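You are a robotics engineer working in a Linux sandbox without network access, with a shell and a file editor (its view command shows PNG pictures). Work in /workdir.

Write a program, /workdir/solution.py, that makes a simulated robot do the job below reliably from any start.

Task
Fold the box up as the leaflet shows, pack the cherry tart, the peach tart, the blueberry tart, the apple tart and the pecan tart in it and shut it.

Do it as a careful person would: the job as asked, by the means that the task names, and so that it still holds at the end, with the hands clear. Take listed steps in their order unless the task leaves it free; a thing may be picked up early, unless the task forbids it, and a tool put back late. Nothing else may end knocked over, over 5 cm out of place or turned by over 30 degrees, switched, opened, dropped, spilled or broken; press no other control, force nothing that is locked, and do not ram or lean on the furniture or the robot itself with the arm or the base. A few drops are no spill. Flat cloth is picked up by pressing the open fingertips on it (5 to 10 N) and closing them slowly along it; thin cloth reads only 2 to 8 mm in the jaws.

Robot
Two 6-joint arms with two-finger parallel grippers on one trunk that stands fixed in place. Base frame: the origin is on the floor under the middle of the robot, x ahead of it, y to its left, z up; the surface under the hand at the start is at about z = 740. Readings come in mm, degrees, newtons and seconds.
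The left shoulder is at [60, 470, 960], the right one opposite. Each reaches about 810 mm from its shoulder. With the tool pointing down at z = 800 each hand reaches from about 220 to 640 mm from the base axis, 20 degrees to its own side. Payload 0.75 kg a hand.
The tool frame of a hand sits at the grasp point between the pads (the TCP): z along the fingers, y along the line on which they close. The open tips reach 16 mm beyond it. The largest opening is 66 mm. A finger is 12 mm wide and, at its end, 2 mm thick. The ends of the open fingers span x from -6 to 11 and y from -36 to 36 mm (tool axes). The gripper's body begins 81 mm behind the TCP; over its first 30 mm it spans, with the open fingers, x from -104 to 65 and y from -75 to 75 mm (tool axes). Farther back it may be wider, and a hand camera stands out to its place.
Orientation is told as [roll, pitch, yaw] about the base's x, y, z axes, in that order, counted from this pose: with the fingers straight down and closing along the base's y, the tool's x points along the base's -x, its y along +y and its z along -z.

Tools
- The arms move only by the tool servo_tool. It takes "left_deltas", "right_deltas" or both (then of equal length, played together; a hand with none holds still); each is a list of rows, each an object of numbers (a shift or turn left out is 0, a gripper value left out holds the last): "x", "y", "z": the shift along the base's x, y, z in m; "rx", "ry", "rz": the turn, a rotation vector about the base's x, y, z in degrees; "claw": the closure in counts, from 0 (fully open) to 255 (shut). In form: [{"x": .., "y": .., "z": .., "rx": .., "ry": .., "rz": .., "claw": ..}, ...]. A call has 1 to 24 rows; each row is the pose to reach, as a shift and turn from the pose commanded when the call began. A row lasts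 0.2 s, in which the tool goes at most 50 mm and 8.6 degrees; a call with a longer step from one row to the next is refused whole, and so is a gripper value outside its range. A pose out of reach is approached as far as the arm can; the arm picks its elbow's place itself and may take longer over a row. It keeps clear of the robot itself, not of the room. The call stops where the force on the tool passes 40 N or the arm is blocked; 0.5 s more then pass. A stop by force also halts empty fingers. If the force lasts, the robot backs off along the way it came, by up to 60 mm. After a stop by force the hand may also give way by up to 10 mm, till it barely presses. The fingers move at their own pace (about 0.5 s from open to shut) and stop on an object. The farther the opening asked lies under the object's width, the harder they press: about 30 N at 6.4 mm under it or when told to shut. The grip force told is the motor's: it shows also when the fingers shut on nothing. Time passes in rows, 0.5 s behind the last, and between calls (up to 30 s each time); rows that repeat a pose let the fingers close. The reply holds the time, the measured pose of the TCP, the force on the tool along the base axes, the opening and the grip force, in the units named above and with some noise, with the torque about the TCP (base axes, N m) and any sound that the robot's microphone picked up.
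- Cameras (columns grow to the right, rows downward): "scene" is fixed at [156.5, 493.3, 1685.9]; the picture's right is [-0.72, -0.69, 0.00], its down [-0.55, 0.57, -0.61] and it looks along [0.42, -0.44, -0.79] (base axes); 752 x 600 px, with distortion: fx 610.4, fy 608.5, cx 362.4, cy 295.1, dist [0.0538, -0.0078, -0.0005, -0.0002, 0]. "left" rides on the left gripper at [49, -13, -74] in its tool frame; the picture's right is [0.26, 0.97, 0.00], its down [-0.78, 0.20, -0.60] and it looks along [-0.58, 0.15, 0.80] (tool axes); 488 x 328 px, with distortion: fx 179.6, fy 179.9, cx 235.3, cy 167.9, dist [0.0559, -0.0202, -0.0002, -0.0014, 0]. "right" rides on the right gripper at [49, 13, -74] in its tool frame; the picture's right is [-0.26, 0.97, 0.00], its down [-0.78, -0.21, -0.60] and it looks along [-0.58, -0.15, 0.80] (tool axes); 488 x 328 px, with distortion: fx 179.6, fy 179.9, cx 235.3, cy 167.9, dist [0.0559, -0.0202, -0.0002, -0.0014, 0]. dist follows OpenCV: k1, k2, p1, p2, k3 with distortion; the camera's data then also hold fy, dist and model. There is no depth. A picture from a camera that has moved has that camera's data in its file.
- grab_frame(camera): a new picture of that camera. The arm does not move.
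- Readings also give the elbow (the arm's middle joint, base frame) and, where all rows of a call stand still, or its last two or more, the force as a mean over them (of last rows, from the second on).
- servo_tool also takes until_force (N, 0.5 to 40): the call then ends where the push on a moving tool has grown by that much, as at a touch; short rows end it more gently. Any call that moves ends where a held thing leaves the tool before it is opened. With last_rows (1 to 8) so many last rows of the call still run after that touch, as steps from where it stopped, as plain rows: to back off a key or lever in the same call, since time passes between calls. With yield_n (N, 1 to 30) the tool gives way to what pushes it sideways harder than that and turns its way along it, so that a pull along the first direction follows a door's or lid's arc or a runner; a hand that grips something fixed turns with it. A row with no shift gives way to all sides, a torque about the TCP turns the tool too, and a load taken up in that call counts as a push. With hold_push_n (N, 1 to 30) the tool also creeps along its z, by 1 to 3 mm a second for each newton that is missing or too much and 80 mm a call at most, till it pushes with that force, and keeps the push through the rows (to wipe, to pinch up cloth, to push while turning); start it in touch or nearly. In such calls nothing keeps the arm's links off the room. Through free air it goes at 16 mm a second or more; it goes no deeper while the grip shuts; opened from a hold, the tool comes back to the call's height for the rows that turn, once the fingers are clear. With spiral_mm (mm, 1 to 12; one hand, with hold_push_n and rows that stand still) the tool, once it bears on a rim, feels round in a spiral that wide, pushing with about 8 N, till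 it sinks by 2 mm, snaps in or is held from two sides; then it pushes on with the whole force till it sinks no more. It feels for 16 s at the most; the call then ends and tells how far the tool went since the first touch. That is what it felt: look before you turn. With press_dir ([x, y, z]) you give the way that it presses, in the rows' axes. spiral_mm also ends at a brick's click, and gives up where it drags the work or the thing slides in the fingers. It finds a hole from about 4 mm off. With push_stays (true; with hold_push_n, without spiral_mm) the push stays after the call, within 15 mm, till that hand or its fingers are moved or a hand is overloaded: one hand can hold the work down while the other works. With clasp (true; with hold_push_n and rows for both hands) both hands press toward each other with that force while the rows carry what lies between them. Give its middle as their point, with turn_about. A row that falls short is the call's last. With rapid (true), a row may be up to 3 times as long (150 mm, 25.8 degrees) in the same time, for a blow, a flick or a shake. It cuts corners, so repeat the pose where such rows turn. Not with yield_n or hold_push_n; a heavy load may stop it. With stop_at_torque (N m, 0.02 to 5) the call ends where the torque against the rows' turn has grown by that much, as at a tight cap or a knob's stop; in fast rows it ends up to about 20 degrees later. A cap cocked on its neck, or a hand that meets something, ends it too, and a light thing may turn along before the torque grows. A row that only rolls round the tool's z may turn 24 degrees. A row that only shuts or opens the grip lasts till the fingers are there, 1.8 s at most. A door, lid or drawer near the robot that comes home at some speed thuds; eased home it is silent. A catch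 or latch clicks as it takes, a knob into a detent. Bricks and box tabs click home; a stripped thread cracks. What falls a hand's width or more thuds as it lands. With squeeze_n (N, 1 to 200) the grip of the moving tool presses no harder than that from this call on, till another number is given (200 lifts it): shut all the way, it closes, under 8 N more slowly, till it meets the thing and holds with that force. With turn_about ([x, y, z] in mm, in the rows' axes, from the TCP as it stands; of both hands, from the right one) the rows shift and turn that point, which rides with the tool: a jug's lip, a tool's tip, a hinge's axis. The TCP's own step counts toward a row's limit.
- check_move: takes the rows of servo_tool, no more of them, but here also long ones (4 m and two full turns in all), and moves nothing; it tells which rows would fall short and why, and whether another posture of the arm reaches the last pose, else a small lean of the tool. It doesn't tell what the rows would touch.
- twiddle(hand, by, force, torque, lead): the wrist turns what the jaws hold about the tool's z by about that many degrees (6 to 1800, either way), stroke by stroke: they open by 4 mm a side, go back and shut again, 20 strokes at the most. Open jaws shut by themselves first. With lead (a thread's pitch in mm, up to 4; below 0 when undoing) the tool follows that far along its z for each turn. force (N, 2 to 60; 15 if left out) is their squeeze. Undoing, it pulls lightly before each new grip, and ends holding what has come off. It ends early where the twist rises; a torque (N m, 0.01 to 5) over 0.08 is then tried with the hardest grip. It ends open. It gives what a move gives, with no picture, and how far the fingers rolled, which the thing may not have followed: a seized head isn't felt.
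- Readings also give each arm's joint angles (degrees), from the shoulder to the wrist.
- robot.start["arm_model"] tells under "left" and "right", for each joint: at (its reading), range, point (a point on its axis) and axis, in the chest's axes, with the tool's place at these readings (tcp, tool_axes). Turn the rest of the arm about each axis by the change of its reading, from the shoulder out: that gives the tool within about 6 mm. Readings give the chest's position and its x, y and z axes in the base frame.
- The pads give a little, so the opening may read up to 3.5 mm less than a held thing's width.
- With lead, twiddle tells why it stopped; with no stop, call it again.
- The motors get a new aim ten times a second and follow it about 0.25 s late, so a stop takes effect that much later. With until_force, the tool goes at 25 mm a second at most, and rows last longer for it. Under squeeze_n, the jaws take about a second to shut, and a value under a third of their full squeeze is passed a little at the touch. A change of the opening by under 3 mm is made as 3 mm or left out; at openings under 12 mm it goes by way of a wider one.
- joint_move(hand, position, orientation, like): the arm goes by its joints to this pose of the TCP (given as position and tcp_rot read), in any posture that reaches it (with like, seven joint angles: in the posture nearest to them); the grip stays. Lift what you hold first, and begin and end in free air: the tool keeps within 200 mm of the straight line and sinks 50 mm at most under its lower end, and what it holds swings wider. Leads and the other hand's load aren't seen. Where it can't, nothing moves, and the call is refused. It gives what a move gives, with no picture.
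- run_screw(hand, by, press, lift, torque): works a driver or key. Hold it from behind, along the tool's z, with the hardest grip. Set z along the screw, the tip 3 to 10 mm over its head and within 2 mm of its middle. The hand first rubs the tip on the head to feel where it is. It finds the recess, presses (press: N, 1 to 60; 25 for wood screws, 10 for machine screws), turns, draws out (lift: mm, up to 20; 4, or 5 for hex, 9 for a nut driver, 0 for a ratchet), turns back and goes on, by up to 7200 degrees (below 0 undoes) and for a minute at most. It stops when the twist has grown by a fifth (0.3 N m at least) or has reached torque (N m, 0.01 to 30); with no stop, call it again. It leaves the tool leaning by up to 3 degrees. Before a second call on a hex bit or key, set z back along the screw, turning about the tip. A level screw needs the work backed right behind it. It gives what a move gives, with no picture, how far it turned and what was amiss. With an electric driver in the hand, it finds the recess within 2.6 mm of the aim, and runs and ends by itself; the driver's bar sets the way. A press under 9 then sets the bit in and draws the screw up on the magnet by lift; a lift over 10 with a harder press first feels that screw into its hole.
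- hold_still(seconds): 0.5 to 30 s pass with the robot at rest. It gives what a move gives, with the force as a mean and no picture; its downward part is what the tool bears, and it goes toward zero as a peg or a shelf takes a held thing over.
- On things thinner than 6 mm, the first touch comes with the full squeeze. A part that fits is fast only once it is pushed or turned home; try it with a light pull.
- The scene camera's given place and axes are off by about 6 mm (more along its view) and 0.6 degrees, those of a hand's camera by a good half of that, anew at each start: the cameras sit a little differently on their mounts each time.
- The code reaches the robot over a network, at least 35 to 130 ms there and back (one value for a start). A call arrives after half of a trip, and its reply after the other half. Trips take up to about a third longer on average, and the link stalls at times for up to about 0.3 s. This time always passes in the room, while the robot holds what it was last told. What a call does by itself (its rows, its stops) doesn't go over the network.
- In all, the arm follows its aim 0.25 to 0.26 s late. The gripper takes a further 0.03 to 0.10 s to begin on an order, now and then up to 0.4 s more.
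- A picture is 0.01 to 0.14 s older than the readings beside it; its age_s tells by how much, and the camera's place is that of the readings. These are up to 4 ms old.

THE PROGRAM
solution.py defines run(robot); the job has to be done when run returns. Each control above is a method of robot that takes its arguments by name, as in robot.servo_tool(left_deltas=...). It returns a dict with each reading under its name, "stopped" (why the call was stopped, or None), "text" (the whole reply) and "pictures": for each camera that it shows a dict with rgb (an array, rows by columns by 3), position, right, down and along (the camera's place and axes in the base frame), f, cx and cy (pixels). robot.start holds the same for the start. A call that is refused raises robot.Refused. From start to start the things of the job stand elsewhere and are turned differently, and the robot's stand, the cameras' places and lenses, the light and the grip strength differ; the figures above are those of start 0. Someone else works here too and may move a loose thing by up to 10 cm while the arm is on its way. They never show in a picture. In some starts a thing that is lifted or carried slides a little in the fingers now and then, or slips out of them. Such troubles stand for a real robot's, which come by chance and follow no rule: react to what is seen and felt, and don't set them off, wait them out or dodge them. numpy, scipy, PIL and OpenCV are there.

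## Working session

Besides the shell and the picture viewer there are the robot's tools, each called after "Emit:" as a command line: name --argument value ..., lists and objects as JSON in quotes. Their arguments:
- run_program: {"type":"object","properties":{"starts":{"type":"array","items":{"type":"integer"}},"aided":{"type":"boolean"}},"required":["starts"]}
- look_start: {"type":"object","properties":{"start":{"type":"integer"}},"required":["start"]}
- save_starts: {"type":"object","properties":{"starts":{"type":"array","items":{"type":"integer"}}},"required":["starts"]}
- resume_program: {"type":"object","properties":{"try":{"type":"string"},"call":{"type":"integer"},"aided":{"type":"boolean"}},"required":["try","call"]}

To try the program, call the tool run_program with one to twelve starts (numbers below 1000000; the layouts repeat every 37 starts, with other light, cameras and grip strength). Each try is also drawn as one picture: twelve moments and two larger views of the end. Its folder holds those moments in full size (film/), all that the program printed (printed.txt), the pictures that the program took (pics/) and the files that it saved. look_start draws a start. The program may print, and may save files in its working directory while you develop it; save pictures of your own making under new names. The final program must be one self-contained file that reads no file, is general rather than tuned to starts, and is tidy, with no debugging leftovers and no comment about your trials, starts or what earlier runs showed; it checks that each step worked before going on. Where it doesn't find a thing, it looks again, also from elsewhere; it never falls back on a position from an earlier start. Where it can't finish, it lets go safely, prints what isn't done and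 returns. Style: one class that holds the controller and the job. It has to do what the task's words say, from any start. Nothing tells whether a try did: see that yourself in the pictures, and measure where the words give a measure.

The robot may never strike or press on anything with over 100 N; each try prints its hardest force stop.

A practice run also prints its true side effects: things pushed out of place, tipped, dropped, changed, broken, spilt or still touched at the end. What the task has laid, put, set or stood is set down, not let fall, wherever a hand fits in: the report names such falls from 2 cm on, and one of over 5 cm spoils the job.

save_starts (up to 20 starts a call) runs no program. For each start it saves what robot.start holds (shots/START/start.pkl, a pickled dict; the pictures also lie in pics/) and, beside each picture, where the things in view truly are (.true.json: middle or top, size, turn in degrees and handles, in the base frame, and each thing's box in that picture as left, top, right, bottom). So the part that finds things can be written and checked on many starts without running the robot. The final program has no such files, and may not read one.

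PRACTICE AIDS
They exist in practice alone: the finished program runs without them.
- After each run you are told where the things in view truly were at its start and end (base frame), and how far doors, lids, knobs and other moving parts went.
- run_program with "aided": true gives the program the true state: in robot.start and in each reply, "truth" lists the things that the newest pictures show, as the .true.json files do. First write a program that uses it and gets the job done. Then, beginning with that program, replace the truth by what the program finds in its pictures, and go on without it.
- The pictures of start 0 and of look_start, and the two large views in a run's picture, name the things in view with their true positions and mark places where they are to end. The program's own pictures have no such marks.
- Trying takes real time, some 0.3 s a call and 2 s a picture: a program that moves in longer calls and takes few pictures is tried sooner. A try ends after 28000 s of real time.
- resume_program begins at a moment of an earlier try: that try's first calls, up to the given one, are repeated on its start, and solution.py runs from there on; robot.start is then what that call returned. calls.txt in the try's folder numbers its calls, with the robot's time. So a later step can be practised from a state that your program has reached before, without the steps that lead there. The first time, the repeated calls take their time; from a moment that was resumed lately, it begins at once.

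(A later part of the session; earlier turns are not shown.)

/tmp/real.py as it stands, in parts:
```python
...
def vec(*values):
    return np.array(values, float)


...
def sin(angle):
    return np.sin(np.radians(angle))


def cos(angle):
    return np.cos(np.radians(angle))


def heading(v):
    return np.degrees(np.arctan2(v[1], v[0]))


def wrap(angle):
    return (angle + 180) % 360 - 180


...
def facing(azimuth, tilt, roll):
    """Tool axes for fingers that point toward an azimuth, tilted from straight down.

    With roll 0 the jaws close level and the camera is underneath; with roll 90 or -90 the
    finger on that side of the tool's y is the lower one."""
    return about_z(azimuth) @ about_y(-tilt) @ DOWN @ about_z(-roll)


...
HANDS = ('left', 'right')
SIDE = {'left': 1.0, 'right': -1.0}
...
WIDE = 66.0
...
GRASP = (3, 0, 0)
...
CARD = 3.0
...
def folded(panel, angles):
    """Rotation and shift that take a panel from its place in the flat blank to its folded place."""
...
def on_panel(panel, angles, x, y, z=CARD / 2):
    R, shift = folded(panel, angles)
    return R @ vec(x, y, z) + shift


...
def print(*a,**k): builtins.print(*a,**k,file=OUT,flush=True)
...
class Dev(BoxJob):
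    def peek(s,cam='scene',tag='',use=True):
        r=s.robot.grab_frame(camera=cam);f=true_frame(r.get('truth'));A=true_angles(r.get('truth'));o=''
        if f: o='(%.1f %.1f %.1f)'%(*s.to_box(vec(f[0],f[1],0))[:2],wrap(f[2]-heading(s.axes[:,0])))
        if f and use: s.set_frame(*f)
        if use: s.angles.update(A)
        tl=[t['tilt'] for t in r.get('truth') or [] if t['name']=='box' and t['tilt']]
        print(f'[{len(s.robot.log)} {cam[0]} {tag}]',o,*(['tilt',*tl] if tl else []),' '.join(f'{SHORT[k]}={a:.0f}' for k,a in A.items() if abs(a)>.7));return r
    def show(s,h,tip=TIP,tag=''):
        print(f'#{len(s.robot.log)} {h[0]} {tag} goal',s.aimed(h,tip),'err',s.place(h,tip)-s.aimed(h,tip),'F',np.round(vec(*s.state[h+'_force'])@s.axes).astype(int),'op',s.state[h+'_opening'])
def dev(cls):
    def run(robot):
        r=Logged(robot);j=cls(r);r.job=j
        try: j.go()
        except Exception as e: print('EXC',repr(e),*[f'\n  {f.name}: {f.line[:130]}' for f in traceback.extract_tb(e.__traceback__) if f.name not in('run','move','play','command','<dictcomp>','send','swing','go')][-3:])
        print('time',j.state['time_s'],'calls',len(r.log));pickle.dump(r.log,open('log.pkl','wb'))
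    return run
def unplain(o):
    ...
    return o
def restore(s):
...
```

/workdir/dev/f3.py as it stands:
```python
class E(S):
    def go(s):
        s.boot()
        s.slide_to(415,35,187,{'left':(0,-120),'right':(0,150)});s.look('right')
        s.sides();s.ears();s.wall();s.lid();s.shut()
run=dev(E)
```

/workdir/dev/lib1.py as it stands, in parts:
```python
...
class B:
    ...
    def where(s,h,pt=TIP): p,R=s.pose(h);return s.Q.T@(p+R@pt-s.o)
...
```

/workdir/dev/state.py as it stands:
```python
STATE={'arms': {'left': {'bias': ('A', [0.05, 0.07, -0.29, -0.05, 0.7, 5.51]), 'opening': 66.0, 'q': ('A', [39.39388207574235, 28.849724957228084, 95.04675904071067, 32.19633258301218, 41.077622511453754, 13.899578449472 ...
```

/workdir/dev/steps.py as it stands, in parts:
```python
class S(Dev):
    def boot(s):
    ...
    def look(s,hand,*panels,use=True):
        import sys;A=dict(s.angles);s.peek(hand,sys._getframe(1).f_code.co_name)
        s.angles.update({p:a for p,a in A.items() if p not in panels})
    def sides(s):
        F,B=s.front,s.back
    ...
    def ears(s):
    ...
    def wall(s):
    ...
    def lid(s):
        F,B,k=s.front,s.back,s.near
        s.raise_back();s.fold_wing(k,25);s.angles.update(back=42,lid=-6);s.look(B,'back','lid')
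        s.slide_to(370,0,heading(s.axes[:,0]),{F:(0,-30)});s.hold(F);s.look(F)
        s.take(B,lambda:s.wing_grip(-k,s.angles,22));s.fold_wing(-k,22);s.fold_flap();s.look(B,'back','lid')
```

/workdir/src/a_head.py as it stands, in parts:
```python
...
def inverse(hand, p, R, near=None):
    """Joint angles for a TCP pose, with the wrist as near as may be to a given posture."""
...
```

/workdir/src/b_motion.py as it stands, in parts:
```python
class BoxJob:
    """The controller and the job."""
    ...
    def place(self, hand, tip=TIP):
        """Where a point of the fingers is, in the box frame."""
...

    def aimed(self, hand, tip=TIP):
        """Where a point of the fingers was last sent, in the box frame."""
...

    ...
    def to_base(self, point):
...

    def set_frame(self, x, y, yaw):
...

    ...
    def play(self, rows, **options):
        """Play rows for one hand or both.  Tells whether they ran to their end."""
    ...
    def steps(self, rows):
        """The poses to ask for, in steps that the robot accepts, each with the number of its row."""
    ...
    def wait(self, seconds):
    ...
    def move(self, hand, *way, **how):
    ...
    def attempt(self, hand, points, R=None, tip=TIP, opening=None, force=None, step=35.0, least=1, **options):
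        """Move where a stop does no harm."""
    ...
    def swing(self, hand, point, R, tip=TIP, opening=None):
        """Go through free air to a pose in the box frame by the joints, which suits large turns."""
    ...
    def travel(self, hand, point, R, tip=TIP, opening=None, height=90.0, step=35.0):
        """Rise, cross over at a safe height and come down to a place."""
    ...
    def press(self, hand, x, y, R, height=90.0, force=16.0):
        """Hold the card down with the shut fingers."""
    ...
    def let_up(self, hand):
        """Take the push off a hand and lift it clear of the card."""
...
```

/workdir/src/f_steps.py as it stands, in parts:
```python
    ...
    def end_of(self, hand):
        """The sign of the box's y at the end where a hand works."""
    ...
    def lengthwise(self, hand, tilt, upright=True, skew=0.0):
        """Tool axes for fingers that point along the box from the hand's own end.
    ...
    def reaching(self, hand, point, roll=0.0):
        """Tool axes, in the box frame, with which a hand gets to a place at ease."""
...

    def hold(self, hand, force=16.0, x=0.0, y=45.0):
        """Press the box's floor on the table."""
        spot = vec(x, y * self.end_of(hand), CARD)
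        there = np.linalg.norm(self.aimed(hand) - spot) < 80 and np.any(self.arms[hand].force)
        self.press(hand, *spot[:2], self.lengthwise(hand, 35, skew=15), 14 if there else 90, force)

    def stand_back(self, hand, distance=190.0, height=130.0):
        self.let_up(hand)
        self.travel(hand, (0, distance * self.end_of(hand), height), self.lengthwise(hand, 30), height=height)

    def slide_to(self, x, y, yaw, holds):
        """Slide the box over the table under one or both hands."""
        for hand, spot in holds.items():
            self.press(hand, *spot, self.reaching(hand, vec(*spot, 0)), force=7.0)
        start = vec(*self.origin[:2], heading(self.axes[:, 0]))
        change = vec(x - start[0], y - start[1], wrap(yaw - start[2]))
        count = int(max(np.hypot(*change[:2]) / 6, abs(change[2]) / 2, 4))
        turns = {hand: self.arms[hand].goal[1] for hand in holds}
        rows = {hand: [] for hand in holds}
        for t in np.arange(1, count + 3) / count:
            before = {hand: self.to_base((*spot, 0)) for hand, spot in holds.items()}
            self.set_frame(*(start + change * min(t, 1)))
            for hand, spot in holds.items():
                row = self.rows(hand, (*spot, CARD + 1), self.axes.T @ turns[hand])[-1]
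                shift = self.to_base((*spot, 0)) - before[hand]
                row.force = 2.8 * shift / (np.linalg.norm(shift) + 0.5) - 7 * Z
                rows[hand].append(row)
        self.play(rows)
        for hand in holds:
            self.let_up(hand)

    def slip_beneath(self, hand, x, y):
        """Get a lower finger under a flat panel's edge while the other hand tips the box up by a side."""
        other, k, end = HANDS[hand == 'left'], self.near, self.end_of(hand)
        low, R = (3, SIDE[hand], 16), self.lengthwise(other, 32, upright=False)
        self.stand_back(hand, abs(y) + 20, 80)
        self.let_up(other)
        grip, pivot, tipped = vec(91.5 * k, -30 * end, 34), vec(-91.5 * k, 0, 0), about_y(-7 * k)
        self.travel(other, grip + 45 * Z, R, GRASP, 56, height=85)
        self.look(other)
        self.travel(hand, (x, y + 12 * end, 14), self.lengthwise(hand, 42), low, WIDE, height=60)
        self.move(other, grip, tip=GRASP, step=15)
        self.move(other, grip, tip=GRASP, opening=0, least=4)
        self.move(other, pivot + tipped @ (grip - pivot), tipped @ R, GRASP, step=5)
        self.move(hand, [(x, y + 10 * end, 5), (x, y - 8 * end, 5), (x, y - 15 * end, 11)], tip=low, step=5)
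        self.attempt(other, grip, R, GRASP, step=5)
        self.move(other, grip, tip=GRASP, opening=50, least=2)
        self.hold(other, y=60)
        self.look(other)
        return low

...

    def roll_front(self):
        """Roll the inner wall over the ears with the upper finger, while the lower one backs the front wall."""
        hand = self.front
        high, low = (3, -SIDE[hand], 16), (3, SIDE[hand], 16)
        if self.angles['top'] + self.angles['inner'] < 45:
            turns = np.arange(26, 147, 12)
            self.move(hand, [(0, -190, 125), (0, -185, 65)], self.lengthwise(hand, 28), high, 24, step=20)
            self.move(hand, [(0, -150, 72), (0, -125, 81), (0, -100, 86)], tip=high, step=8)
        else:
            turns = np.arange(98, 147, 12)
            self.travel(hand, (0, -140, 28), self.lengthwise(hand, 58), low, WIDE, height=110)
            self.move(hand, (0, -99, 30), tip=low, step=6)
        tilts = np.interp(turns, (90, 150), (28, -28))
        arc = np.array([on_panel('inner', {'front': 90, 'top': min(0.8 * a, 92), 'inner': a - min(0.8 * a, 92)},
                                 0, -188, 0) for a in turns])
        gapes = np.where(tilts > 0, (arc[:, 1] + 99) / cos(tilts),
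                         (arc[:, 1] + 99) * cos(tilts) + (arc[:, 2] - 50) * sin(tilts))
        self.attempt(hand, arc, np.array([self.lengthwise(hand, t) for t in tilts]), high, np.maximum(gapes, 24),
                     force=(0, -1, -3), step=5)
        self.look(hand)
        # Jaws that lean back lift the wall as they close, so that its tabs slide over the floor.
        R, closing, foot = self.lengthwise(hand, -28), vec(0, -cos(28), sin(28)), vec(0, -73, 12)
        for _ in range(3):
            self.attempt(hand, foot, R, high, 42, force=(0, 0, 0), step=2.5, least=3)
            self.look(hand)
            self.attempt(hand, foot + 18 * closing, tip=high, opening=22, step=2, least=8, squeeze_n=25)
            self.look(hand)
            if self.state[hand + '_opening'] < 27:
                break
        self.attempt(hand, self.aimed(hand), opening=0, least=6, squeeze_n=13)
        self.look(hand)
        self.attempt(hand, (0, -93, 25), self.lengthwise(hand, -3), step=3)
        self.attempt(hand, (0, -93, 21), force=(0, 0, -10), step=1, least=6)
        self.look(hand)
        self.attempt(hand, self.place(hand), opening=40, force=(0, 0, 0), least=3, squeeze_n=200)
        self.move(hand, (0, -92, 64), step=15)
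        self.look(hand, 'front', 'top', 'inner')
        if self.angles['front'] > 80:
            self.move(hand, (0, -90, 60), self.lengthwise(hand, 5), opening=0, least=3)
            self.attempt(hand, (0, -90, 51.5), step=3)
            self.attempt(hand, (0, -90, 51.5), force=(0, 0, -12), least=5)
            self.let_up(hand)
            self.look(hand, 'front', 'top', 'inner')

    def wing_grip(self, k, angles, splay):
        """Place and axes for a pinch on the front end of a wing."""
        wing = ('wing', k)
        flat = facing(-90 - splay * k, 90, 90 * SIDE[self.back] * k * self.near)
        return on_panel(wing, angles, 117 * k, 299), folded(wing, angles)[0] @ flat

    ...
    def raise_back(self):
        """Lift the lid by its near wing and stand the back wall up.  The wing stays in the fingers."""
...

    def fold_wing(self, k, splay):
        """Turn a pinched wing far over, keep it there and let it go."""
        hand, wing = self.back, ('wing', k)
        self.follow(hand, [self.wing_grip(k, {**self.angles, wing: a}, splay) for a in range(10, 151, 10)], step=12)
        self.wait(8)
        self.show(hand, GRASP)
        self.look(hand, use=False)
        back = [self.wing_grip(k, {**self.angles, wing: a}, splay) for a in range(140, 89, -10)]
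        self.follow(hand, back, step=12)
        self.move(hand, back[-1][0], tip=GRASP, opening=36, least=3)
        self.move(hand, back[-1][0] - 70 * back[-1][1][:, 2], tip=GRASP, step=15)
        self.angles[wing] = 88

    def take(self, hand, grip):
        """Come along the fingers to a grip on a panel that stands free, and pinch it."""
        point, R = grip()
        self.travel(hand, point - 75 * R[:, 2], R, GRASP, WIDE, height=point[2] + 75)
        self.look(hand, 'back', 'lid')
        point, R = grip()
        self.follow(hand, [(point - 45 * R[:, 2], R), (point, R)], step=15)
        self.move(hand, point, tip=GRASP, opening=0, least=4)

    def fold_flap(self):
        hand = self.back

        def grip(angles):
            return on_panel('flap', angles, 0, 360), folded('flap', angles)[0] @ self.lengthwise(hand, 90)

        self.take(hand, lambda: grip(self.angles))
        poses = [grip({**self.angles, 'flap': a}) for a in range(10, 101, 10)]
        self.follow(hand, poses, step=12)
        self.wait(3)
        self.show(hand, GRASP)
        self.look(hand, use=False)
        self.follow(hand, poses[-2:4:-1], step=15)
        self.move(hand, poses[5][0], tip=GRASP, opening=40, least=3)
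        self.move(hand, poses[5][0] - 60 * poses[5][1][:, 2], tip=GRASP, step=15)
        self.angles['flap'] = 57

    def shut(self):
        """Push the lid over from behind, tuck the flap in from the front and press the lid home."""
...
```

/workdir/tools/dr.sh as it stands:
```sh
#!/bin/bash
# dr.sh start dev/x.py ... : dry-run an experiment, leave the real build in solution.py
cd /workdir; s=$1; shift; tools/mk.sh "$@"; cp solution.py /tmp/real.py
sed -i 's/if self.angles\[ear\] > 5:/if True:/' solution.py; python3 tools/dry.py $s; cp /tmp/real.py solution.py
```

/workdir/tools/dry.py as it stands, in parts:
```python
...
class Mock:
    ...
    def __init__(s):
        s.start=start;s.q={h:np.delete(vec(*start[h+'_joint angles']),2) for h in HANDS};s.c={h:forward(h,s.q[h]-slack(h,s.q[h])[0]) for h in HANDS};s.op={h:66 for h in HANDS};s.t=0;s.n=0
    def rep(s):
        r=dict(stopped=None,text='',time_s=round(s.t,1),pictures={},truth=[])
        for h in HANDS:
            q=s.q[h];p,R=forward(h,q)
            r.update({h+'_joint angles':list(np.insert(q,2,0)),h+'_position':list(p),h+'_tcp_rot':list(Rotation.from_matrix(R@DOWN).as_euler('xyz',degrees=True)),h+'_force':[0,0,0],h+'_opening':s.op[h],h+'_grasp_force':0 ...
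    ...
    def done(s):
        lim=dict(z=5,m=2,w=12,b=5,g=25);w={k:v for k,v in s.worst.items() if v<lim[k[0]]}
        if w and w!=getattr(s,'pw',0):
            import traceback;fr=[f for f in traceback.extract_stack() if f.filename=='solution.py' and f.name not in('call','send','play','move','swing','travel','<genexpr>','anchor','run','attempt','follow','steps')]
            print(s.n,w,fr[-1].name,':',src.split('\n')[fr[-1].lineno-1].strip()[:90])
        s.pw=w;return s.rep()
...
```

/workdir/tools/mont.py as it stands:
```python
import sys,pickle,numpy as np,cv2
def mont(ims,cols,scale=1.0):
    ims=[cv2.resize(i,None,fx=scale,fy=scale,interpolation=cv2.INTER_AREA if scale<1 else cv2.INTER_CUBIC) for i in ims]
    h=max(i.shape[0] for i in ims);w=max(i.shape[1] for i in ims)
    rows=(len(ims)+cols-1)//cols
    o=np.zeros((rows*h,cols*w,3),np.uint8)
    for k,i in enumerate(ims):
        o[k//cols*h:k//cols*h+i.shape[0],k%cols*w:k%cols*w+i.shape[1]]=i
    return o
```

```bash
cd /workdir; python3 - <<'E'
import re
s=open('src/f_steps.py').read()
a=s.index("    def roll_front(self):");b=s.index("    def wing_grip")
new='''    def roll_front(self):
        """Roll the inner wall over the ears with the upper finger, while the lower one backs the front wall."""
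        hand = self.front
        high, low = (3, -SIDE[hand], 16), (3, SIDE[hand], 16)
        if self.angles['top'] + self.angles['inner'] < 45:
            turns = np.linspace(26, 159, 12)
            self.move(hand, [(0, -190, 125), (0, -185, 65)], self.lengthwise(hand, 28), high, 24, step=20)
            self.move(hand, [(0, -150, 72), (0, -125, 81), (0, -100, 86)], tip=high, step=8)
        else:
            turns = np.linspace(98, 159, 6)
            self.travel(hand, (0, -140, 28), self.lengthwise(hand, 58), low, WIDE, height=110)
            self.move(hand, (0, -99, 30), tip=low, step=6)
        tilts = np.interp(turns, (90, 150), (28, -20))
        arc = np.array([on_panel('inner', {'front': 90, 'top': min(0.8 * a, 95), 'inner': a - min(0.8 * a, 95)},
                                 0, -189, 0) for a in turns])
        gapes = np.where(tilts > 0, (arc[:, 1] + 99) / cos(tilts),
                         (arc[:, 1] + 99) * cos(tilts) + (arc[:, 2] - 50) * sin(tilts))
        self.attempt(hand, arc, np.array([self.lengthwise(hand, t) for t in tilts]), high, np.maximum(gapes, 24),
                     force=(0, -1, -3), step=5)
        self.look(hand)
        # Jaws that lean back lift the wall as they close, so that its tabs slide over the floor.
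        self.attempt(hand, (0, -88, 18), tip=high, opening=19, force=(0, 0, 0), step=1.5, least=8, squeeze_n=25)
        self.look(hand)
        self.attempt(hand, self.aimed(hand), opening=0, least=6, squeeze_n=13)
        self.look(hand)
        self.attempt(hand, (0, -93, 25), self.lengthwise(hand, -3), step=3)
        self.attempt(hand, (0, -93, 21), force=(0, 0, -10), step=1, least=6)
        self.look(hand)
        self.attempt(hand, self.place(hand), opening=40, force=(0, 0, 0), least=3, squeeze_n=200)
        self.move(hand, (0, -92, 64), step=15)
        self.look(hand, 'front', 'top', 'inner')
        if self.angles['front'] > 80:
            self.move(hand, (0, -90, 60), self.lengthwise(hand, 5), opening=0, least=3)
            self.attempt(hand, (0, -90, 51.5), step=3)
            self.attempt(hand, (0, -90, 51.5), force=(0, 0, -12), least=5)
            self.let_up(hand)
            self.look(hand, 'front', 'top', 'inner')

'''
open('src/f_steps.py','w').write(s[:a]+new+s[b:])
E
cat > dev/f4.py <<'E'
class E(S):
    def go(s):
        s.restore();hand=s.front
        s.move(hand, [(0, -135, 85), (0, -160, 125)], tip=(3,1,16), step=12)
        s.angles.update(front=50, top=1, inner=1);s.hold(s.back,y=60)
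        s.roll_front()
run=dev(E)
E
head -c 300 dev/state.py; tools/dr.sh 16 dev/state.py dev/steps.py dev/f4.py; head -3 runs/050*/calls.txt; grep -n -i "resum" runs/050*/*.txt | head -3
```

```text
STATE={'arms': {'left': {'bias': ('A', [0.05, 0.07, -0.29, -0.05, 0.7, 5.51]), 'opening': 66.0, 'q': ('A', [39.39388207574235, 28.849724957228084, 95.04675904071067, 32.19633258301218, 41.077622511453754, 13.899578449472044]), 'command': ('T', [('A', [411.10132693497565, 89.1237030532091, 856.2978482 {'mr': -21} let_up : self.move(hand, here + Z, force=(0, 0, 0), least=3)
10 {'ml': -4} roll_front : self.attempt(hand, arc, np.array([self.lengthwise(hand, t) for t in tilts]), high, np.maxi
12 {'ml': -5} roll_front : self.attempt(hand, (0, -88, 18), tip=high, opening=19, force=(0, 0, 0), step=1.5, least=8,
14 {'ml': -4} roll_front : self.attempt(hand, self.aimed(hand), opening=0, least=6, squeeze_n=13)
16 {'ml': 0} roll_front : self.attempt(hand, (0, -93, 25), self.lengthwise(hand, -3), step=3)
calls 21 time 36
1 0.1 s grab_frame
2 0.2 s grab_frame
3 0.3 s grab_frame
```

Emit:
resume_program --try "049_start16" --call 191 --aided true

```text
start 16: the program ran to its end; ended at 382 s after 27 calls; force stops 0; side effects: tart box is still touched; picture: runs/051_start16/film.png
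truly, at the start (base frame, mm): box middle [349.0, 18.0, 741.0], turned 176.0 degrees; cherry tart middle [596.0, -591.0, 760.0], turned 21.0 degrees; box inside top [349.0, 17.0, 743.0], turned 176.0 degrees; peach tart middle [568.0, -506.0, 760.0], turned 61.0 degrees; blueberry tart middle [531.0, -424.0, 760.0], turned 101.0 degrees; apple tart middle [508.0, 412.0, 760.0], turned 141.0 degrees; pecan tart middle [471.0, 499.0, 760.0], turned -179.0 degrees; box front wall middle [357.0, 139.0, 741.0], turned to -0.0 degrees (shut 90.0, open 0.0); box wall top middle [359.0, 166.0, 741.0], turned to -0.0 degrees (shut 90.0, open 0.0); box inner wall middle [361.0, 193.0, 741.0], turned to 0.0 degrees (shut 90.0, open 0.0); box right front ear middle [242.0, 149.0, 741.0], turned to -0.0 degrees (shut 90.0, open 0.0); box right side middle [233.0, 26.0, 741.0], turned to 0.0 degrees (shut 90.0, open 0.0); box left front ear middle [472.0, 133.0, 741.0], turned to -0.0 degrees (shut 90.0, open 0.0); box left side middle [464.0, 10.0, 741.0], turned to 0.0 degrees (shut 90.0, open 0.0); box back wall middle [340.0, -102.0, 741.0], turned to -0.0 degrees (shut 90.0, open 0.0); box lid flap middle [325.0, -328.0, 741.0], turned to 0.0 degrees (shut 90.0, open 0.0)
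truly, at the end (base frame, mm): box middle [408.0, 23.0, 741.0], turned -179.0 degrees; cherry tart middle [596.0, -591.0, 760.0], turned 21.0 degrees; box inside top [408.0, 21.0, 743.0], turned -179.0 degrees; peach tart middle [568.0, -506.0, 760.0], turned 61.0 degrees; blueberry tart middle [531.0, -424.0, 760.0], turned 101.0 degrees; apple tart middle [508.0, 412.0, 760.0], turned 141.0 degrees; pecan tart middle [471.0, 499.0, 760.0], turned -179.0 degrees; box wall top middle [406.0, 116.0, 790.0], turned to 79.8 degrees (shut 90.0, open 0.0); box back wall middle [411.0, -98.0, 741.0], turned to 0.0 degrees (shut 90.0, open 0.0); box inner wall middle [406.0, 112.0, 767.0], turned to 99.2 degrees (shut 90.0, open 0.0); box front wall middle [406.0, 119.0, 766.0], turned to 89.5 degrees (shut 90.0, open 0.0); box right back ear middle [346.0, -73.0, 765.0], turned to 88.5 degrees (shut 90.0, open 0.0); box left back ear middle [475.0, -71.0, 766.0], turned to 84.8 degrees (shut 90.0, open 0.0); box left front ear middle [468.0, 117.0, 766.0], turned to 89.6 degrees (shut 90.0, open 0.0); box left side middle [500.0, 25.0, 766.0], turned to 88.8 degrees (shut 90.0, open 0.0); box right side middle [317.0, 20.0, 766.0], turned to 90.1 degrees (shut 90.0, open 0.0)
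truly, parts that move: box front wall turns from 90 (shut) to 0 (open) degrees: -0 at the start, -0 to 90.7 on the way, 89.5 at the end; box wall top turns from 90 (shut) to 0 (open) degrees: -0 at the start, -0 to 97.7 on the way, 79.8 at the end; box inner wall turns from 90 (shut) to 0 (open) degrees: 0 at the start, 0 to 109.2 on the way, 99.2 at the end; box right front ear turns from 90 (shut) to 0 (open) degrees: -0 at the start, -0 to -0 on the way, -0 at the end; box right side turns from 90 (shut) to 0 (open) degrees: 0 at the start, 0 to 90.1 on the way, 90.1 at the end; box left front ear turns from 90 (shut) to 0 (open) degrees: -0 at the start, -0 to 97.5 on the way, 89.6 at the end; box left side turns from 90 (shut) to 0 (open) degrees: 0 at the start, 0 to 91 on the way, 88.8 at the end; box back wall turns from 90 (shut) to 0 (open) degrees: -0 at the start, -0 to -0 on the way, 0 at the end
```

```bash
cd /workdir; cat runs/051*/out.txt; python3 tools/er.py 9 27 f=-1
```

```text
[11 l roll_front] (0.6 1.0 -0.2) front=89 top=98 inner=60 S-=91 FE-=90 BE-=85 S+=90 BE+=88
[13 l roll_front] (0.2 -0.0 0.2) front=90 top=72 inner=99 S-=88 FE-=90 BE-=85 S+=90 BE+=88
[15 l roll_front] (-0.2 0.0 -0.2) front=90 top=71 inner=109 S-=88 FE-=90 BE-=85 S+=90 BE+=88
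   !17 heard: click, click
[18 l roll_front] (0.0 0.0 0.0) front=90 top=79 inner=101 S-=89 FE-=90 BE-=85 S+=90 BE+=88
[21 l roll_front] (0.0 0.0 0.0) front=90 top=79 inner=100 S-=89 FE-=90 BE-=85 S+=90 BE+=88
[27 l roll_front] (0.0 0.0 0.0) front=90 top=80 inner=99 S-=89 FE-=90 BE-=85 S+=90 BE+=88
time 381.6 calls 27
9 goal [  0.  -74.6  14. ] at [ -2.  -53.3  63.1] ff [ 0. -1. -3.] push [-4.  3. -6.] op 52.1 35 grip 0.8
10 goal [  0.  -74.6  14. ] at [ -1.6 -73.8  15.1] ff [ 0. -1. -3.] push [-5.  4. -4.] op 36.0 35 grip 0.3
11 pic
12 goal [ -0. -88.  18.] at [ -0.7 -84.3  19.7] ff [0. 0. 0.] push [  8. -11.   0.] op 20.7 19 grip 7.2
13 pic
14 goal [ -0.4 -96.9  21.2] at [ -1.4 -89.1  21.4] ff [0. 0. 0.] push [ 4. -8.  3.] op 15.0 0 grip 13.4
15 pic
16 goal [  0. -93.  25.] at [ -1.  -89.3  24.6] ff [0. 0. 0.] push [ 6. -6.  2.] op 8.8 0 grip 11.4
17 goal [  0. -93.  21.] at [ -1.2 -89.2  22.8] ff [  0.   0. -10.] push [  2.  -1. -15.] op 8.8 0 grip 12.4
18 pic
19 goal [ -1.2 -73.6  22. ] at [ -1.3 -75.   20.3] ff [0. 0. 0.] push [-0. -0.  4.] op 40.2 40 grip 0.0
20 goal [  0. -72.  63.] at [ -0.4 -72.5  63.3] ff [0. 0. 0.] push [ 0. -0.  4.] op 40.2 40 grip 0.1
21 pic
22 goal [ -0. -90.  60.] at [ -0.7 -90.2  60.3] ff [0. 0. 0.] push [ 6. -6.  2.] op 0.0 0 grip 17.0
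23 goal [ -0.  -90.   51.5] at [ -0.4 -90.4  52.3] ff [0. 0. 0.] push [-1.  1. -3.] op 0.0 0 grip 17.5
24 goal [ -0.  -90.   51.5] at [ -0.2 -90.2  51.5] ff [  0.   0. -12.] push [ -0.  -1. -14.] op 0.0 0 grip 17.6
25 goal [ -0.2 -90.2  52.5] at [  0.1 -90.7  52.2] ff [0. 0. 0.] push [ 2. -3.  2.] op 0.0 0 grip 17.1
26 goal [ -0.2 -90.2  65.5] at [ -1.  -90.3  65.6] ff [0. 0. 0.] push [1. 1. 3.] op 0.0 0 grip 16.9
27 pic
```

```bash
cd /workdir; python3 tools/pv.py 49 53 58 62 81 87 r=050 c=3; ls runs/050*/film
```

```text
00_0s.png
01_25s.png
02_58s.png
03_81s.png
04_106s.png
05_139s.png
06_191s.png
07_243s.png
08_305s.png
09_384s.png
10_509s.png
11_609s.png
```

View /workdir/v/a.png

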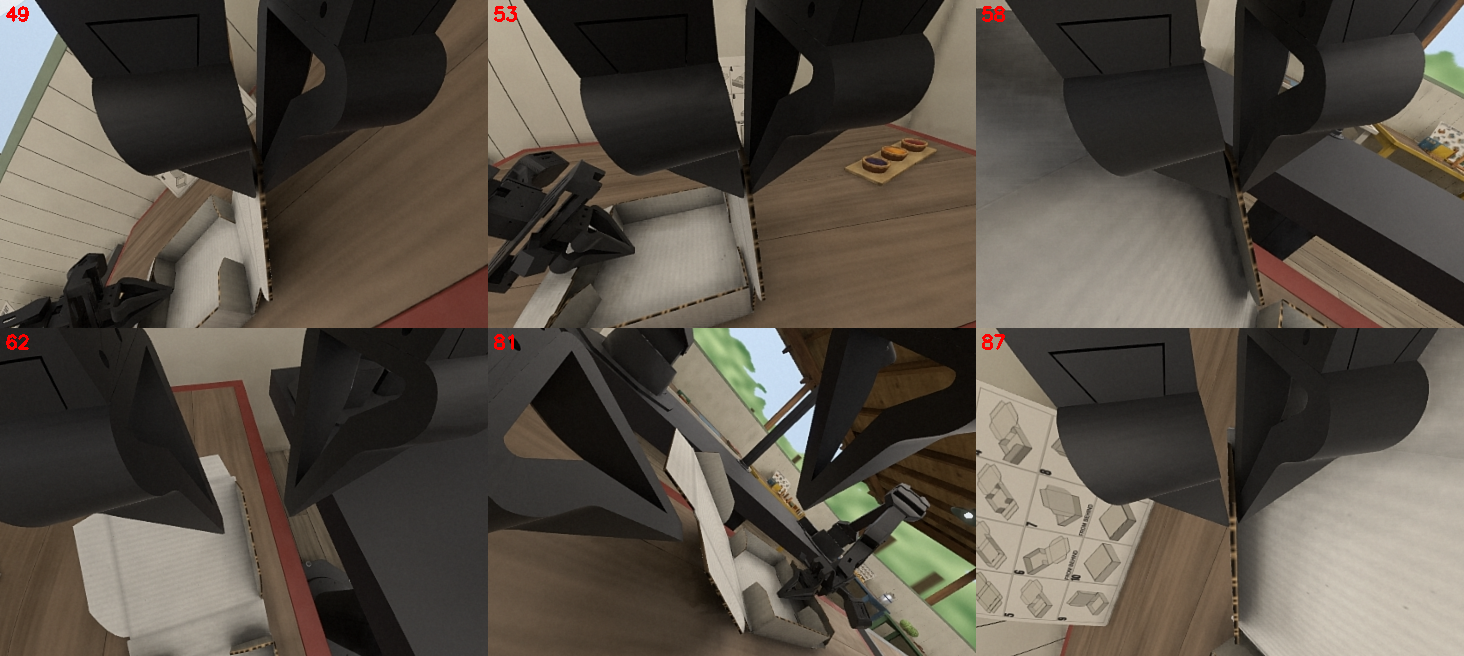

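View /workdir/runs/050_start16/film.png

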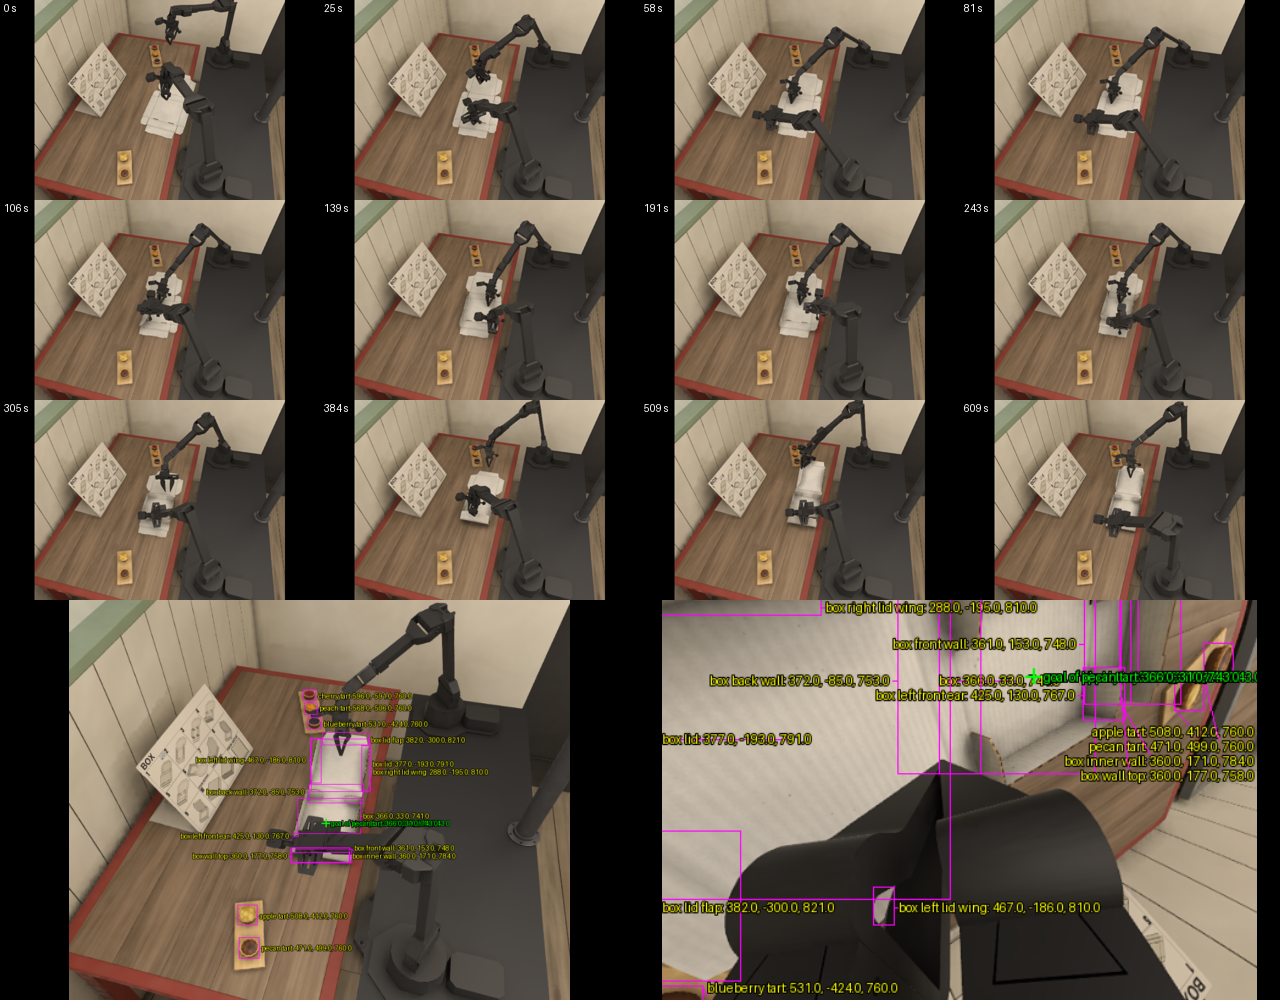

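```bash
cd /workdir; python3 - <<'E'
s=open('src/f_steps.py').read()
a=s.index("    def fold_wing(self, k, splay):");b=s.index("    def take(")
new='''    def fold_wing(self, k, splay):
        """Turn a pinched wing over, lower the lid and let go."""
        hand, wing = self.back, ('wing', k)
        self.follow(hand, [self.wing_grip(k, {**self.angles, wing: a}, splay) for a in range(10, 131, 10)], step=12)
        self.wait(4)
        self.look(hand, use=False)
        back = [self.wing_grip(k, {'back': 60 - 15 * t, 'lid': -6 * t, wing: 130 - 45 * t}, splay)
                for t in np.linspace(0.2, 1, 5)]
        self.follow(hand, back, step=12)
        self.move(hand, back[-1][0], tip=GRASP, opening=44, least=3)
        self.move(hand, back[-1][0] - 100 * back[-1][1][:, 2], tip=GRASP, step=15)
        self.angles.update({wing: 75, 'back': 42, 'lid': -8})
        self.look(hand, 'back', 'lid', wing)

    def squeeze_wing(self, k):
        """Squeeze a wing down on the lid between the jaws, so that it springs back to just past upright."""
        hand, wing = self.back, ('wing', k)
        roll = SIDE[hand] * k * self.near
        under, rest = (3, -roll, 16), dict(self.angles)
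        lifted = {'back': rest['back'] + 8, 'lid': rest['lid'] + 6}

        def pose(angles, lean, y=292.0, below=1.0):
            return (on_panel('lid', angles, 63.5 * k, y, -below),
                    folded(wing, {**angles, wing: 180 - lean})[0] @ facing(-90, 90, 90 * roll))

        def follow(poses, **how):
            self.move(hand, [p[0] for p in poses], np.array([p[1] for p in poses]), under, **how)

        leans, gapes = (50, 35, 15, 0, 0), (64, 48, 35, 25, 17)
        self.swing(hand, *pose(rest, 65, 400, 28), under, WIDE)
        follow([pose(rest, 65, below=28), pose(lifted, 65, below=5)], step=15)
        self.look(hand, use=False)
        follow([pose(lifted, lean) for lean in leans], opening=gapes, step=5)
        self.wait(7)
        self.show(hand, under)
        self.look(hand, use=False)
        follow([pose(lifted, lean) for lean in leans[-2::-1]] + [pose(rest, 55, below=28)],
               opening=(*gapes[-2::-1], WIDE), step=12)
        follow([pose(rest, 55, 400, 28)], step=20)
        self.angles[wing] = 93
        self.look(hand, 'back', 'lid', wing)

'''
s=s[:a]+new+s[b:]
s=s.replace("force=(0, 0, -12), least=5)","force=(0, 0, -20), least=8)")
open('src/f_steps.py','w').write(s)
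s=open('dev/steps.py').read()
s=s.replace("""s.peek(hand,sys._getframe(1).f_code.co_name)
""","""s.peek(hand,sys._getframe(1).f_code.co_name)
        if 'back' in panels or not use: s.peek('scene')
""")
a=s.index("        s.raise_back()")
s=s[:a]+"""        s.raise_back();s.fold_wing(k,25);s.squeeze_wing(k)
        s.slide_to(370,0,heading(s.axes[:,0]),{F:(0,-30)});s.hold(F);s.look(F)
        s.take(B,lambda:s.wing_grip(-k,s.angles,22));s.angles.update(back=60,lid=0);s.fold_wing(-k,22);s.squeeze_wing(-k);s.fold_flap();s.look(B,'back','lid')
"""
open('dev/steps.py','w').write(s)
E
cat > dev/f4.py <<'E'
class E(S):
    def go(s):
        s.restore();hand=s.front
        s.move(hand, (0, -90, 60), s.lengthwise(hand, 5), opening=0, least=3)
        s.attempt(hand, (0, -90, 51.5), step=3)
        s.attempt(hand, (0, -90, 51.5), force=(0, 0, -20), least=8)
        s.let_up(hand);s.look(hand)
        s.lid()
run=dev(E)
E
python3 tools/rs.py 051 21
python3 - <<'E'
s=open('/workdir/tools/dry.py').read()
if 'STATE' not in s:
    s=s.replace("s.t=0;s.n=0\n","""s.t=0;s.n=0
        if 'STATE' in G:
            S_=unplain(STATE)
            for h in HANDS: s.q[h]=S_['arms'][h]['q'];s.c[h]=S_['arms'][h]['command'];s.op[h]=S_['arms'][h]['opening']
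""",1)
    open('/workdir/tools/dry.py','w').write(s)
E
tools/dr.sh 16 dev/state.py dev/steps.py dev/f4.py
```

```text
051_start16 call 212
33 {'wr': 4} raise_back : self.follow(hand, [self.wing_grip(k, {'back': 32 + 58 * t, 'lid': 18 - 15 * t}, 25)
34 {'wr': 10} raise_back : self.follow(hand, [self.wing_grip(k, {'back': 32 + 58 * t, 'lid': 18 - 15 * t}, 25)
68 {'wl': 11} let_up : self.move(hand, here + Z, force=(0, 0, 0), least=3)
calls 82 time 136
EXC Trouble('the right hand cannot reach its place', array([ 21.,  42.,  58.,  31.,  93., 175.])) 
  follow: self.move(hand, [pose[0] for pose in poses], np.array([pose[1] for pose in poses]), GRASP, **how) 
  attempt: return self.play({hand: self.rows(hand, points, R, tip, opening, force, step, least)}, **options) 
  steps: asked = {hand: self.command(hand, row) for hand, row in zip(rows, together)}
time 135.6 calls 82
```

```bash
cd /workdir; cat > /tmp/w.py <<'E'
exec(open('src/a_head.py').read()+open('src/b_motion.py').read()+open('src/f_steps.py').read())
np.set_printoptions(precision=0,suppress=True,linewidth=200)
j=BoxJob.__new__(BoxJob);j.front,j.back,j.near='left','right',1
def q(p,R,near=None): return inverse('right',j.to_base(p),j.axes@R,near)
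for cx,cy,k in ((405,20,1),(405,120,1),(370,0,1),(370,0,-1)):
  j.set_frame(cx,cy,182);print('--',cx,cy,k)
  for sg in (1,-1):
    for splay in (25,):
      o=[]
      for A in ({'back':42,'lid':-8},{'back':60,'lid':0}):
        for f in ((0,) if A['back']<50 else (0,65,130)):
            w=('wing',k);an={**A,w:f};o.append(q(on_panel(w,an,117*k,299),folded(w,an)[0]@facing(-90-splay*k,90,90*sg)))
      print('pinch',sg,*o)
    o=[]
    for A,f,y,b in (({'back':35,'lid':-9},115,400,28),({'back':35,'lid':-9},115,292,28),({'back':50,'lid':-2},115,292,0),({'back':50,'lid':-2},180,292,0)):
        o.append(q(on_panel('lid',A,63.5*k,y+16,-b),folded(('wing',k),{**A,('wing',k):f})[0]@facing(-90,90,90*sg)))
    print('sq   ',sg,*o)
E
python3 /tmp/w.py
```

```text
-- 405 20 1
pinch 1 [ 25.   7. 158. 135.  48.  87.] [  52.   -8.  138.   -8.   12. -116.] [ 53.   6. 110.  -4.  53. -59.] [ 39.  20.  91.  18.  77. -22.]
sq    1 [ -16.   23.  129.   62.   75. -127.] [   2.   31.  131.   82.   65. -135.] [ 22.   7. 126.  58.  48. -86.] [ 22.   7. 126.  58.  48. -21.]
pinch -1 [ 25.   7. 158. 135.  48. -93.] [ 52.  -8. 138.  -8.  12.  64.] [ 53.   6. 110.  -4.  53. 121.] [ 39.  20.  91.  18.  77. 158.]
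sq    -1 [-16.  23. 129.  62.  75.  53.] [  2.  31. 131.  82.  65.  45.] [ 22.   7. 126.  58.  48.  94.] [ 22.   7. 126.  58.  48. 159.]
-- 405 120 1
pinch 1 [ 48.  13. 146. 159.  39.  83.] [ 62.   6. 120. -28.  18. -89.] [ 61.  20.  88.  -6.  60. -51.] [ 48.  33.  68.  19.  83. -11.]
sq    1 [   3.   22.  131.   78.   67. -125.] [  21.   32.  127.   97.   59. -132.] [ 36.  14. 115.  58.  40. -73.] [ 36.  14. 115.  58.  40.  -8.]
pinch -1 [ 48.  13. 146. 159.  39. -97.] [ 62.   6. 120. -28.  18.  91.] [ 61.  20.  88.  -6.  60. 129.] [ 48.  33.  68.  19.  83. 169.]
sq    -1 [  3.  22. 131.  78.  67.  55.] [ 21.  32. 127.  97.  59.  48.] [ 36.  14. 115.  58.  40. 107.] [ 36.  14. 115.  58.  40. 172.]
-- 370 0 1
pinch 1 [ 23.   3. 166. 136.  51.  83.] [  56.  -15.  145.  -19.   13. -102.] [ 56.  -1. 118.  -5.  52. -56.] [ 40.  13. 101.  18.  73. -22.]
sq    1 [ -21.   20.  135.   58.   76. -131.] [  -2.   29.  138.   80.   65. -141.] [ 20.   1. 134.  59.  48. -89.] [ 20.   1. 134.  59.  48. -24.]
pinch -1 [ 23.   3. 166. 136.  51. -97.] [ 56. -15. 145. -19.  13.  78.] [ 56.  -1. 118.  -5.  52. 124.] [ 40.  13. 101.  18.  73. 158.]
sq    -1 [-21.  20. 135.  58.  76.  49.] [ -2.  29. 138.  80.  65.  39.] [ 20.   1. 134.  59.  48.  91.] [ 20.   1. 134.  59.  48. 156.]
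-- 370 0 -1
pinch 1 [  7.  50.  69.  52.  93. 159.] [  20.   47.   53.   34.   97. -170.] [ 31.  38.  58.  11.  89. 141.] [38. 16. 96. -2. 49. 91.]
sq    1 [-14.  33. 107.  61.  80.  14.] [ -0.  39. 110.  74.  69.   9.] [ 15.  19. 106.  52.  56.  47.] [ 15.  19. 106.  52.  56. -18.]
pinch -1 [  7.  50.  69.  52.  93. -21.] [20. 47. 53. 34. 97. 10.] [ 31.  38.  58.  11.  89. -39.] [ 38.  16.  96.  -2.  49. -89.]
sq    -1 [ -14.   33.  107.   61.   80. -166.] [  -0.   39.  110.   74.   69. -171.] [  15.   19.  106.   52.   56. -133.] [ 15.  19. 106.  52.  56. 162.]
```

```bash
cd /workdir; python3 - <<'E'
s=open('src/f_steps.py').read()
s=s.replace("""        self.follow(hand, [self.wing_grip(k, {**self.angles, wing: a}, splay) for a in range(10, 131, 10)], step=12)
""","""        start = vec(self.angles['back'], self.angles['lid'], 0)
        self.follow(hand, [self.wing_grip(k, dict(zip(('back', 'lid', wing), angles)), splay)
                           for angles in np.linspace(start, (60, 0, 130), 14)[1:]], step=12)
""")
s=s.replace("roll = SIDE[hand] * k * self.near\n        under","roll = -SIDE[hand]\n        under")
open('src/f_steps.py','w').write(s)
s=open('dev/steps.py').read()
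s=s.replace("s.angles.update(back=60,lid=0);","")
open('dev/steps.py','w').write(s)
s=open('tools/dry.py').read()
s=s.replace("lim=dict(z=5,","lim=dict(z=int(os.environ.get('ZL',5)),")
open('tools/dry.py','w').write(s)
E
ZL=40 tools/dr.sh 16 dev/state.py dev/steps.py dev/f4.py
```

```text
1 {'zr': 22} go : s.move(hand, (0, -90, 60), s.lengthwise(hand, 5), opening=0, least=3)
7 {'zr': 7} let_up : self.move(hand, here + Z, force=(0, 0, 0), least=3)
8 {'zr': 24} let_up : self.move(hand, here + 14 * Z, step=7)
26 {'zl': 37} press : self.move(hand, (x, y, CARD + 1), step=4)
27 {'zl': 24} press : self.move(hand, (x, y, CARD + 1), force=(0, 0, -force), least=4)
33 {'zl': 24, 'wr': 4} raise_back : self.follow(hand, [self.wing_grip(k, {'back': 32 + 58 * t, 'lid': 18 - 15 * t}, 25)
34 {'zl': 24, 'wr': 10} raise_back : self.follow(hand, [self.wing_grip(k, {'back': 32 + 58 * t, 'lid': 18 - 15 * t}, 25)
37 {'zl': 24} raise_back : self.follow(hand, [self.wing_grip(k, {'back': a, 'lid': 0}, 25) for a in (80, 70, 60)], st
61 {'zl': 11} let_up : self.move(hand, here + Z, force=(0, 0, 0), least=3)
62 {'zl': 26} let_up : self.move(hand, here + 14 * Z, step=7)
69 {'zl': 36, 'wl': 11} let_up : self.move(hand, here + Z, force=(0, 0, 0), least=3)
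74 {'zl': 37} press : self.move(hand, (x, y, CARD + 1), step=4)
75 {'zl': 23} press : self.move(hand, (x, y, CARD + 1), force=(0, 0, -force), least=4)
calls 122 time 204
```

```bash
cd /workdir; python3 - <<'E'
s=open('src/f_steps.py').read()
a=s.index("    def hold(self");b=s.index("    def stand_back")
s=s[:a]+'''    def hold(self, hand, force=16.0, x=0.0, y=45.0, tilt=35.0):
        """Press the box's floor on the table."""
        spot = vec(x, y * self.end_of(hand), CARD)
        there = np.linalg.norm(self.aimed(hand) - spot) < 80 and np.any(self.arms[hand].force)
        self.press(hand, *spot[:2], self.lengthwise(hand, tilt, skew=15), 14 if there else 90, force)

    def hold_tray(self, force=16.0):
        """Press the floor from over the front wall."""
        self.hold(self.front, force, y=10, tilt=28)

'''+s[b:]
a=s.index("    def slide_to(");b=s.index("    def slip_beneath")
s=s[:a]+'''    def slide_to(self, x, y, yaw):
        """Slide the box over the table under the hands that press on it."""
        holds = {hand: self.aimed(hand)[:2] for hand in HANDS if np.any(self.arms[hand].force)}
        start = vec(*self.origin[:2], heading(self.axes[:, 0]))
        change = vec(x - start[0], y - start[1], wrap(yaw - start[2]))
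        count = int(max(np.hypot(*change[:2]) / 6, abs(change[2]) / 2, 4))
        turns = {hand: self.arms[hand].goal[1] for hand in holds}
        rows = {hand: [] for hand in holds}
        for t in np.arange(1, count + 3) / count:
            before = {hand: self.to_base((*spot, 0)) for hand, spot in holds.items()}
            self.set_frame(*(start + change * min(t, 1)))
            for hand, spot in holds.items():
                row = self.rows(hand, (*spot, CARD + 1), self.axes.T @ turns[hand])[-1]
                shift = self.to_base((*spot, 0)) - before[hand]
                row.force = 2.8 * shift / (np.linalg.norm(shift) + 0.5) - 7 * Z
                rows[hand].append(row)
        self.play(rows)

'''+s[b:]
s=s.replace("""        self.hold(other, y=60)
        self.look(other)""","""        self.hold(other, y=60) if other == self.back else self.hold_tray()
        self.look(other)""")
open('src/f_steps.py','w').write(s)
s=open('dev/steps.py').read()
s=s.replace("s.slide_to(370,0,heading(s.axes[:,0]),{F:(0,-30)});s.hold(F);s.look(F)","s.slide_to(370,0,heading(s.axes[:,0]));s.hold_tray();s.look(F)")
open('dev/steps.py','w').write(s)
s=open('dev/f3.py').read()
s=s.replace("s.slide_to(415,35,187,{'left':(0,-120),'right':(0,150)});","for h,p in (('left',(0,-120)),('right',(0,150))): s.press(h,*p,s.reaching(h,vec(*p,0)),force=7)\n        s.slide_to(415,35,187);s.let_up('left');s.let_up('right');")
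open('dev/f3.py','w').write(s)
E
tools/dr.sh 16 dev/state.py dev/steps.py dev/f4.py
```

```text
33 {'wr': 4} raise_back : self.follow(hand, [self.wing_grip(k, {'back': 32 + 58 * t, 'lid': 18 - 15 * t}, 25)
34 {'wr': 10} raise_back : self.follow(hand, [self.wing_grip(k, {'back': 32 + 58 * t, 'lid': 18 - 15 * t}, 25)
calls 114 time 189
```

Emit:
resume_program --try "051_start16" --call 212 --aided true

```text
start 16: the program ran to its end; ended at 579 s after 116 calls; force stops 0; side effects: tart box is still touched; picture: runs/052_start16/film.png
truly, at the start (base frame, mm): box middle [349.0, 18.0, 741.0], turned 176.0 degrees; cherry tart middle [596.0, -591.0, 760.0], turned 21.0 degrees; box inside top [349.0, 17.0, 743.0], turned 176.0 degrees; peach tart middle [568.0, -506.0, 760.0], turned 61.0 degrees; blueberry tart middle [531.0, -424.0, 760.0], turned 101.0 degrees; apple tart middle [508.0, 412.0, 760.0], turned 141.0 degrees; pecan tart middle [471.0, 499.0, 760.0], turned -179.0 degrees; box front wall middle [357.0, 139.0, 741.0], turned to -0.0 degrees (shut 90.0, open 0.0); box wall top middle [359.0, 166.0, 741.0], turned to -0.0 degrees (shut 90.0, open 0.0); box inner wall middle [361.0, 193.0, 741.0], turned to 0.0 degrees (shut 90.0, open 0.0); box right front ear middle [242.0, 149.0, 741.0], turned to -0.0 degrees (shut 90.0, open 0.0); box right side middle [233.0, 26.0, 741.0], turned to 0.0 degrees (shut 90.0, open 0.0); box left front ear middle [472.0, 133.0, 741.0], turned to -0.0 degrees (shut 90.0, open 0.0); box left side middle [464.0, 10.0, 741.0], turned to 0.0 degrees (shut 90.0, open 0.0); box back wall middle [340.0, -102.0, 741.0], turned to -0.0 degrees (shut 90.0, open 0.0); box lid flap middle [325.0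, -328.0, 741.0], turned to 0.0 degrees (shut 90.0, open 0.0)
truly, at the end (base frame, mm): box middle [359.0, -1.0, 741.0], turned -176.0 degrees; cherry tart middle [596.0, -591.0, 760.0], turned 21.0 degrees; box inside top [359.0, -3.0, 743.0], turned -176.0 degrees; peach tart middle [568.0, -506.0, 760.0], turned 61.0 degrees; blueberry tart middle [531.0, -424.0, 760.0], turned 101.0 degrees; apple tart middle [508.0, 412.0, 760.0], turned 141.0 degrees; pecan tart middle [471.0, 499.0, 760.0], turned -179.0 degrees; box inner wall middle [353.0, 88.0, 766.0], turned to 89.8 degrees (shut 90.0, open 0.0); box lid flap middle [378.0, -301.0, 875.0], turned to 54.3 degrees (shut 90.0, open 0.0); box front wall middle [352.0, 95.0, 766.0], turned to 89.4 degrees (shut 90.0, open 0.0); box wall top middle [353.0, 92.0, 790.0], turned to 89.3 degrees (shut 90.0, open 0.0); box left side middle [450.0, 4.0, 766.0], turned to 89.2 degrees (shut 90.0, open 0.0); box right side middle [267.0, -7.0, 766.0], turned to 90.1 degrees (shut 90.0, open 0.0); box left back ear middle [429.0, -93.0, 766.0], turned to 84.9 degrees (shut 90.0, open 0.0); box right back ear middle [300.0, -99.0, 765.0], turned to 88.4 degrees (shut 90.0, open 0.0); box back wall middle [366.0, -119.0, 754.0], turned to 30.1 degrees (shut 90.0, open 0.0)
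truly, parts that move: box front wall turns from 90 (shut) to 0 (open) degrees: -0 at the start, -0 to 90.7 on the way, 89.4 at the end; box wall top turns from 90 (shut) to 0 (open) degrees: -0 at the start, -0 to 97.7 on the way, 89.3 at the end; box inner wall turns from 90 (shut) to 0 (open) degrees: 0 at the start, 0 to 109.2 on the way, 89.8 at the end; box right front ear turns from 90 (shut) to 0 (open) degrees: -0 at the start, -0 to -0 on the way, -0 at the end; box right side turns from 90 (shut) to 0 (open) degrees: 0 at the start, 0 to 90.1 on the way, 90.1 at the end; box left front ear turns from 90 (shut) to 0 (open) degrees: -0 at the start, -0 to 97.5 on the way, 89.6 at the end; box left side turns from 90 (shut) to 0 (open) degrees: 0 at the start, 0 to 91 on the way, 89.2 at the end; box back wall turns from 90 (shut) to 0 (open) degrees: -0 at the start, -0 to 86.6 on the way, 30.1 at the end
```

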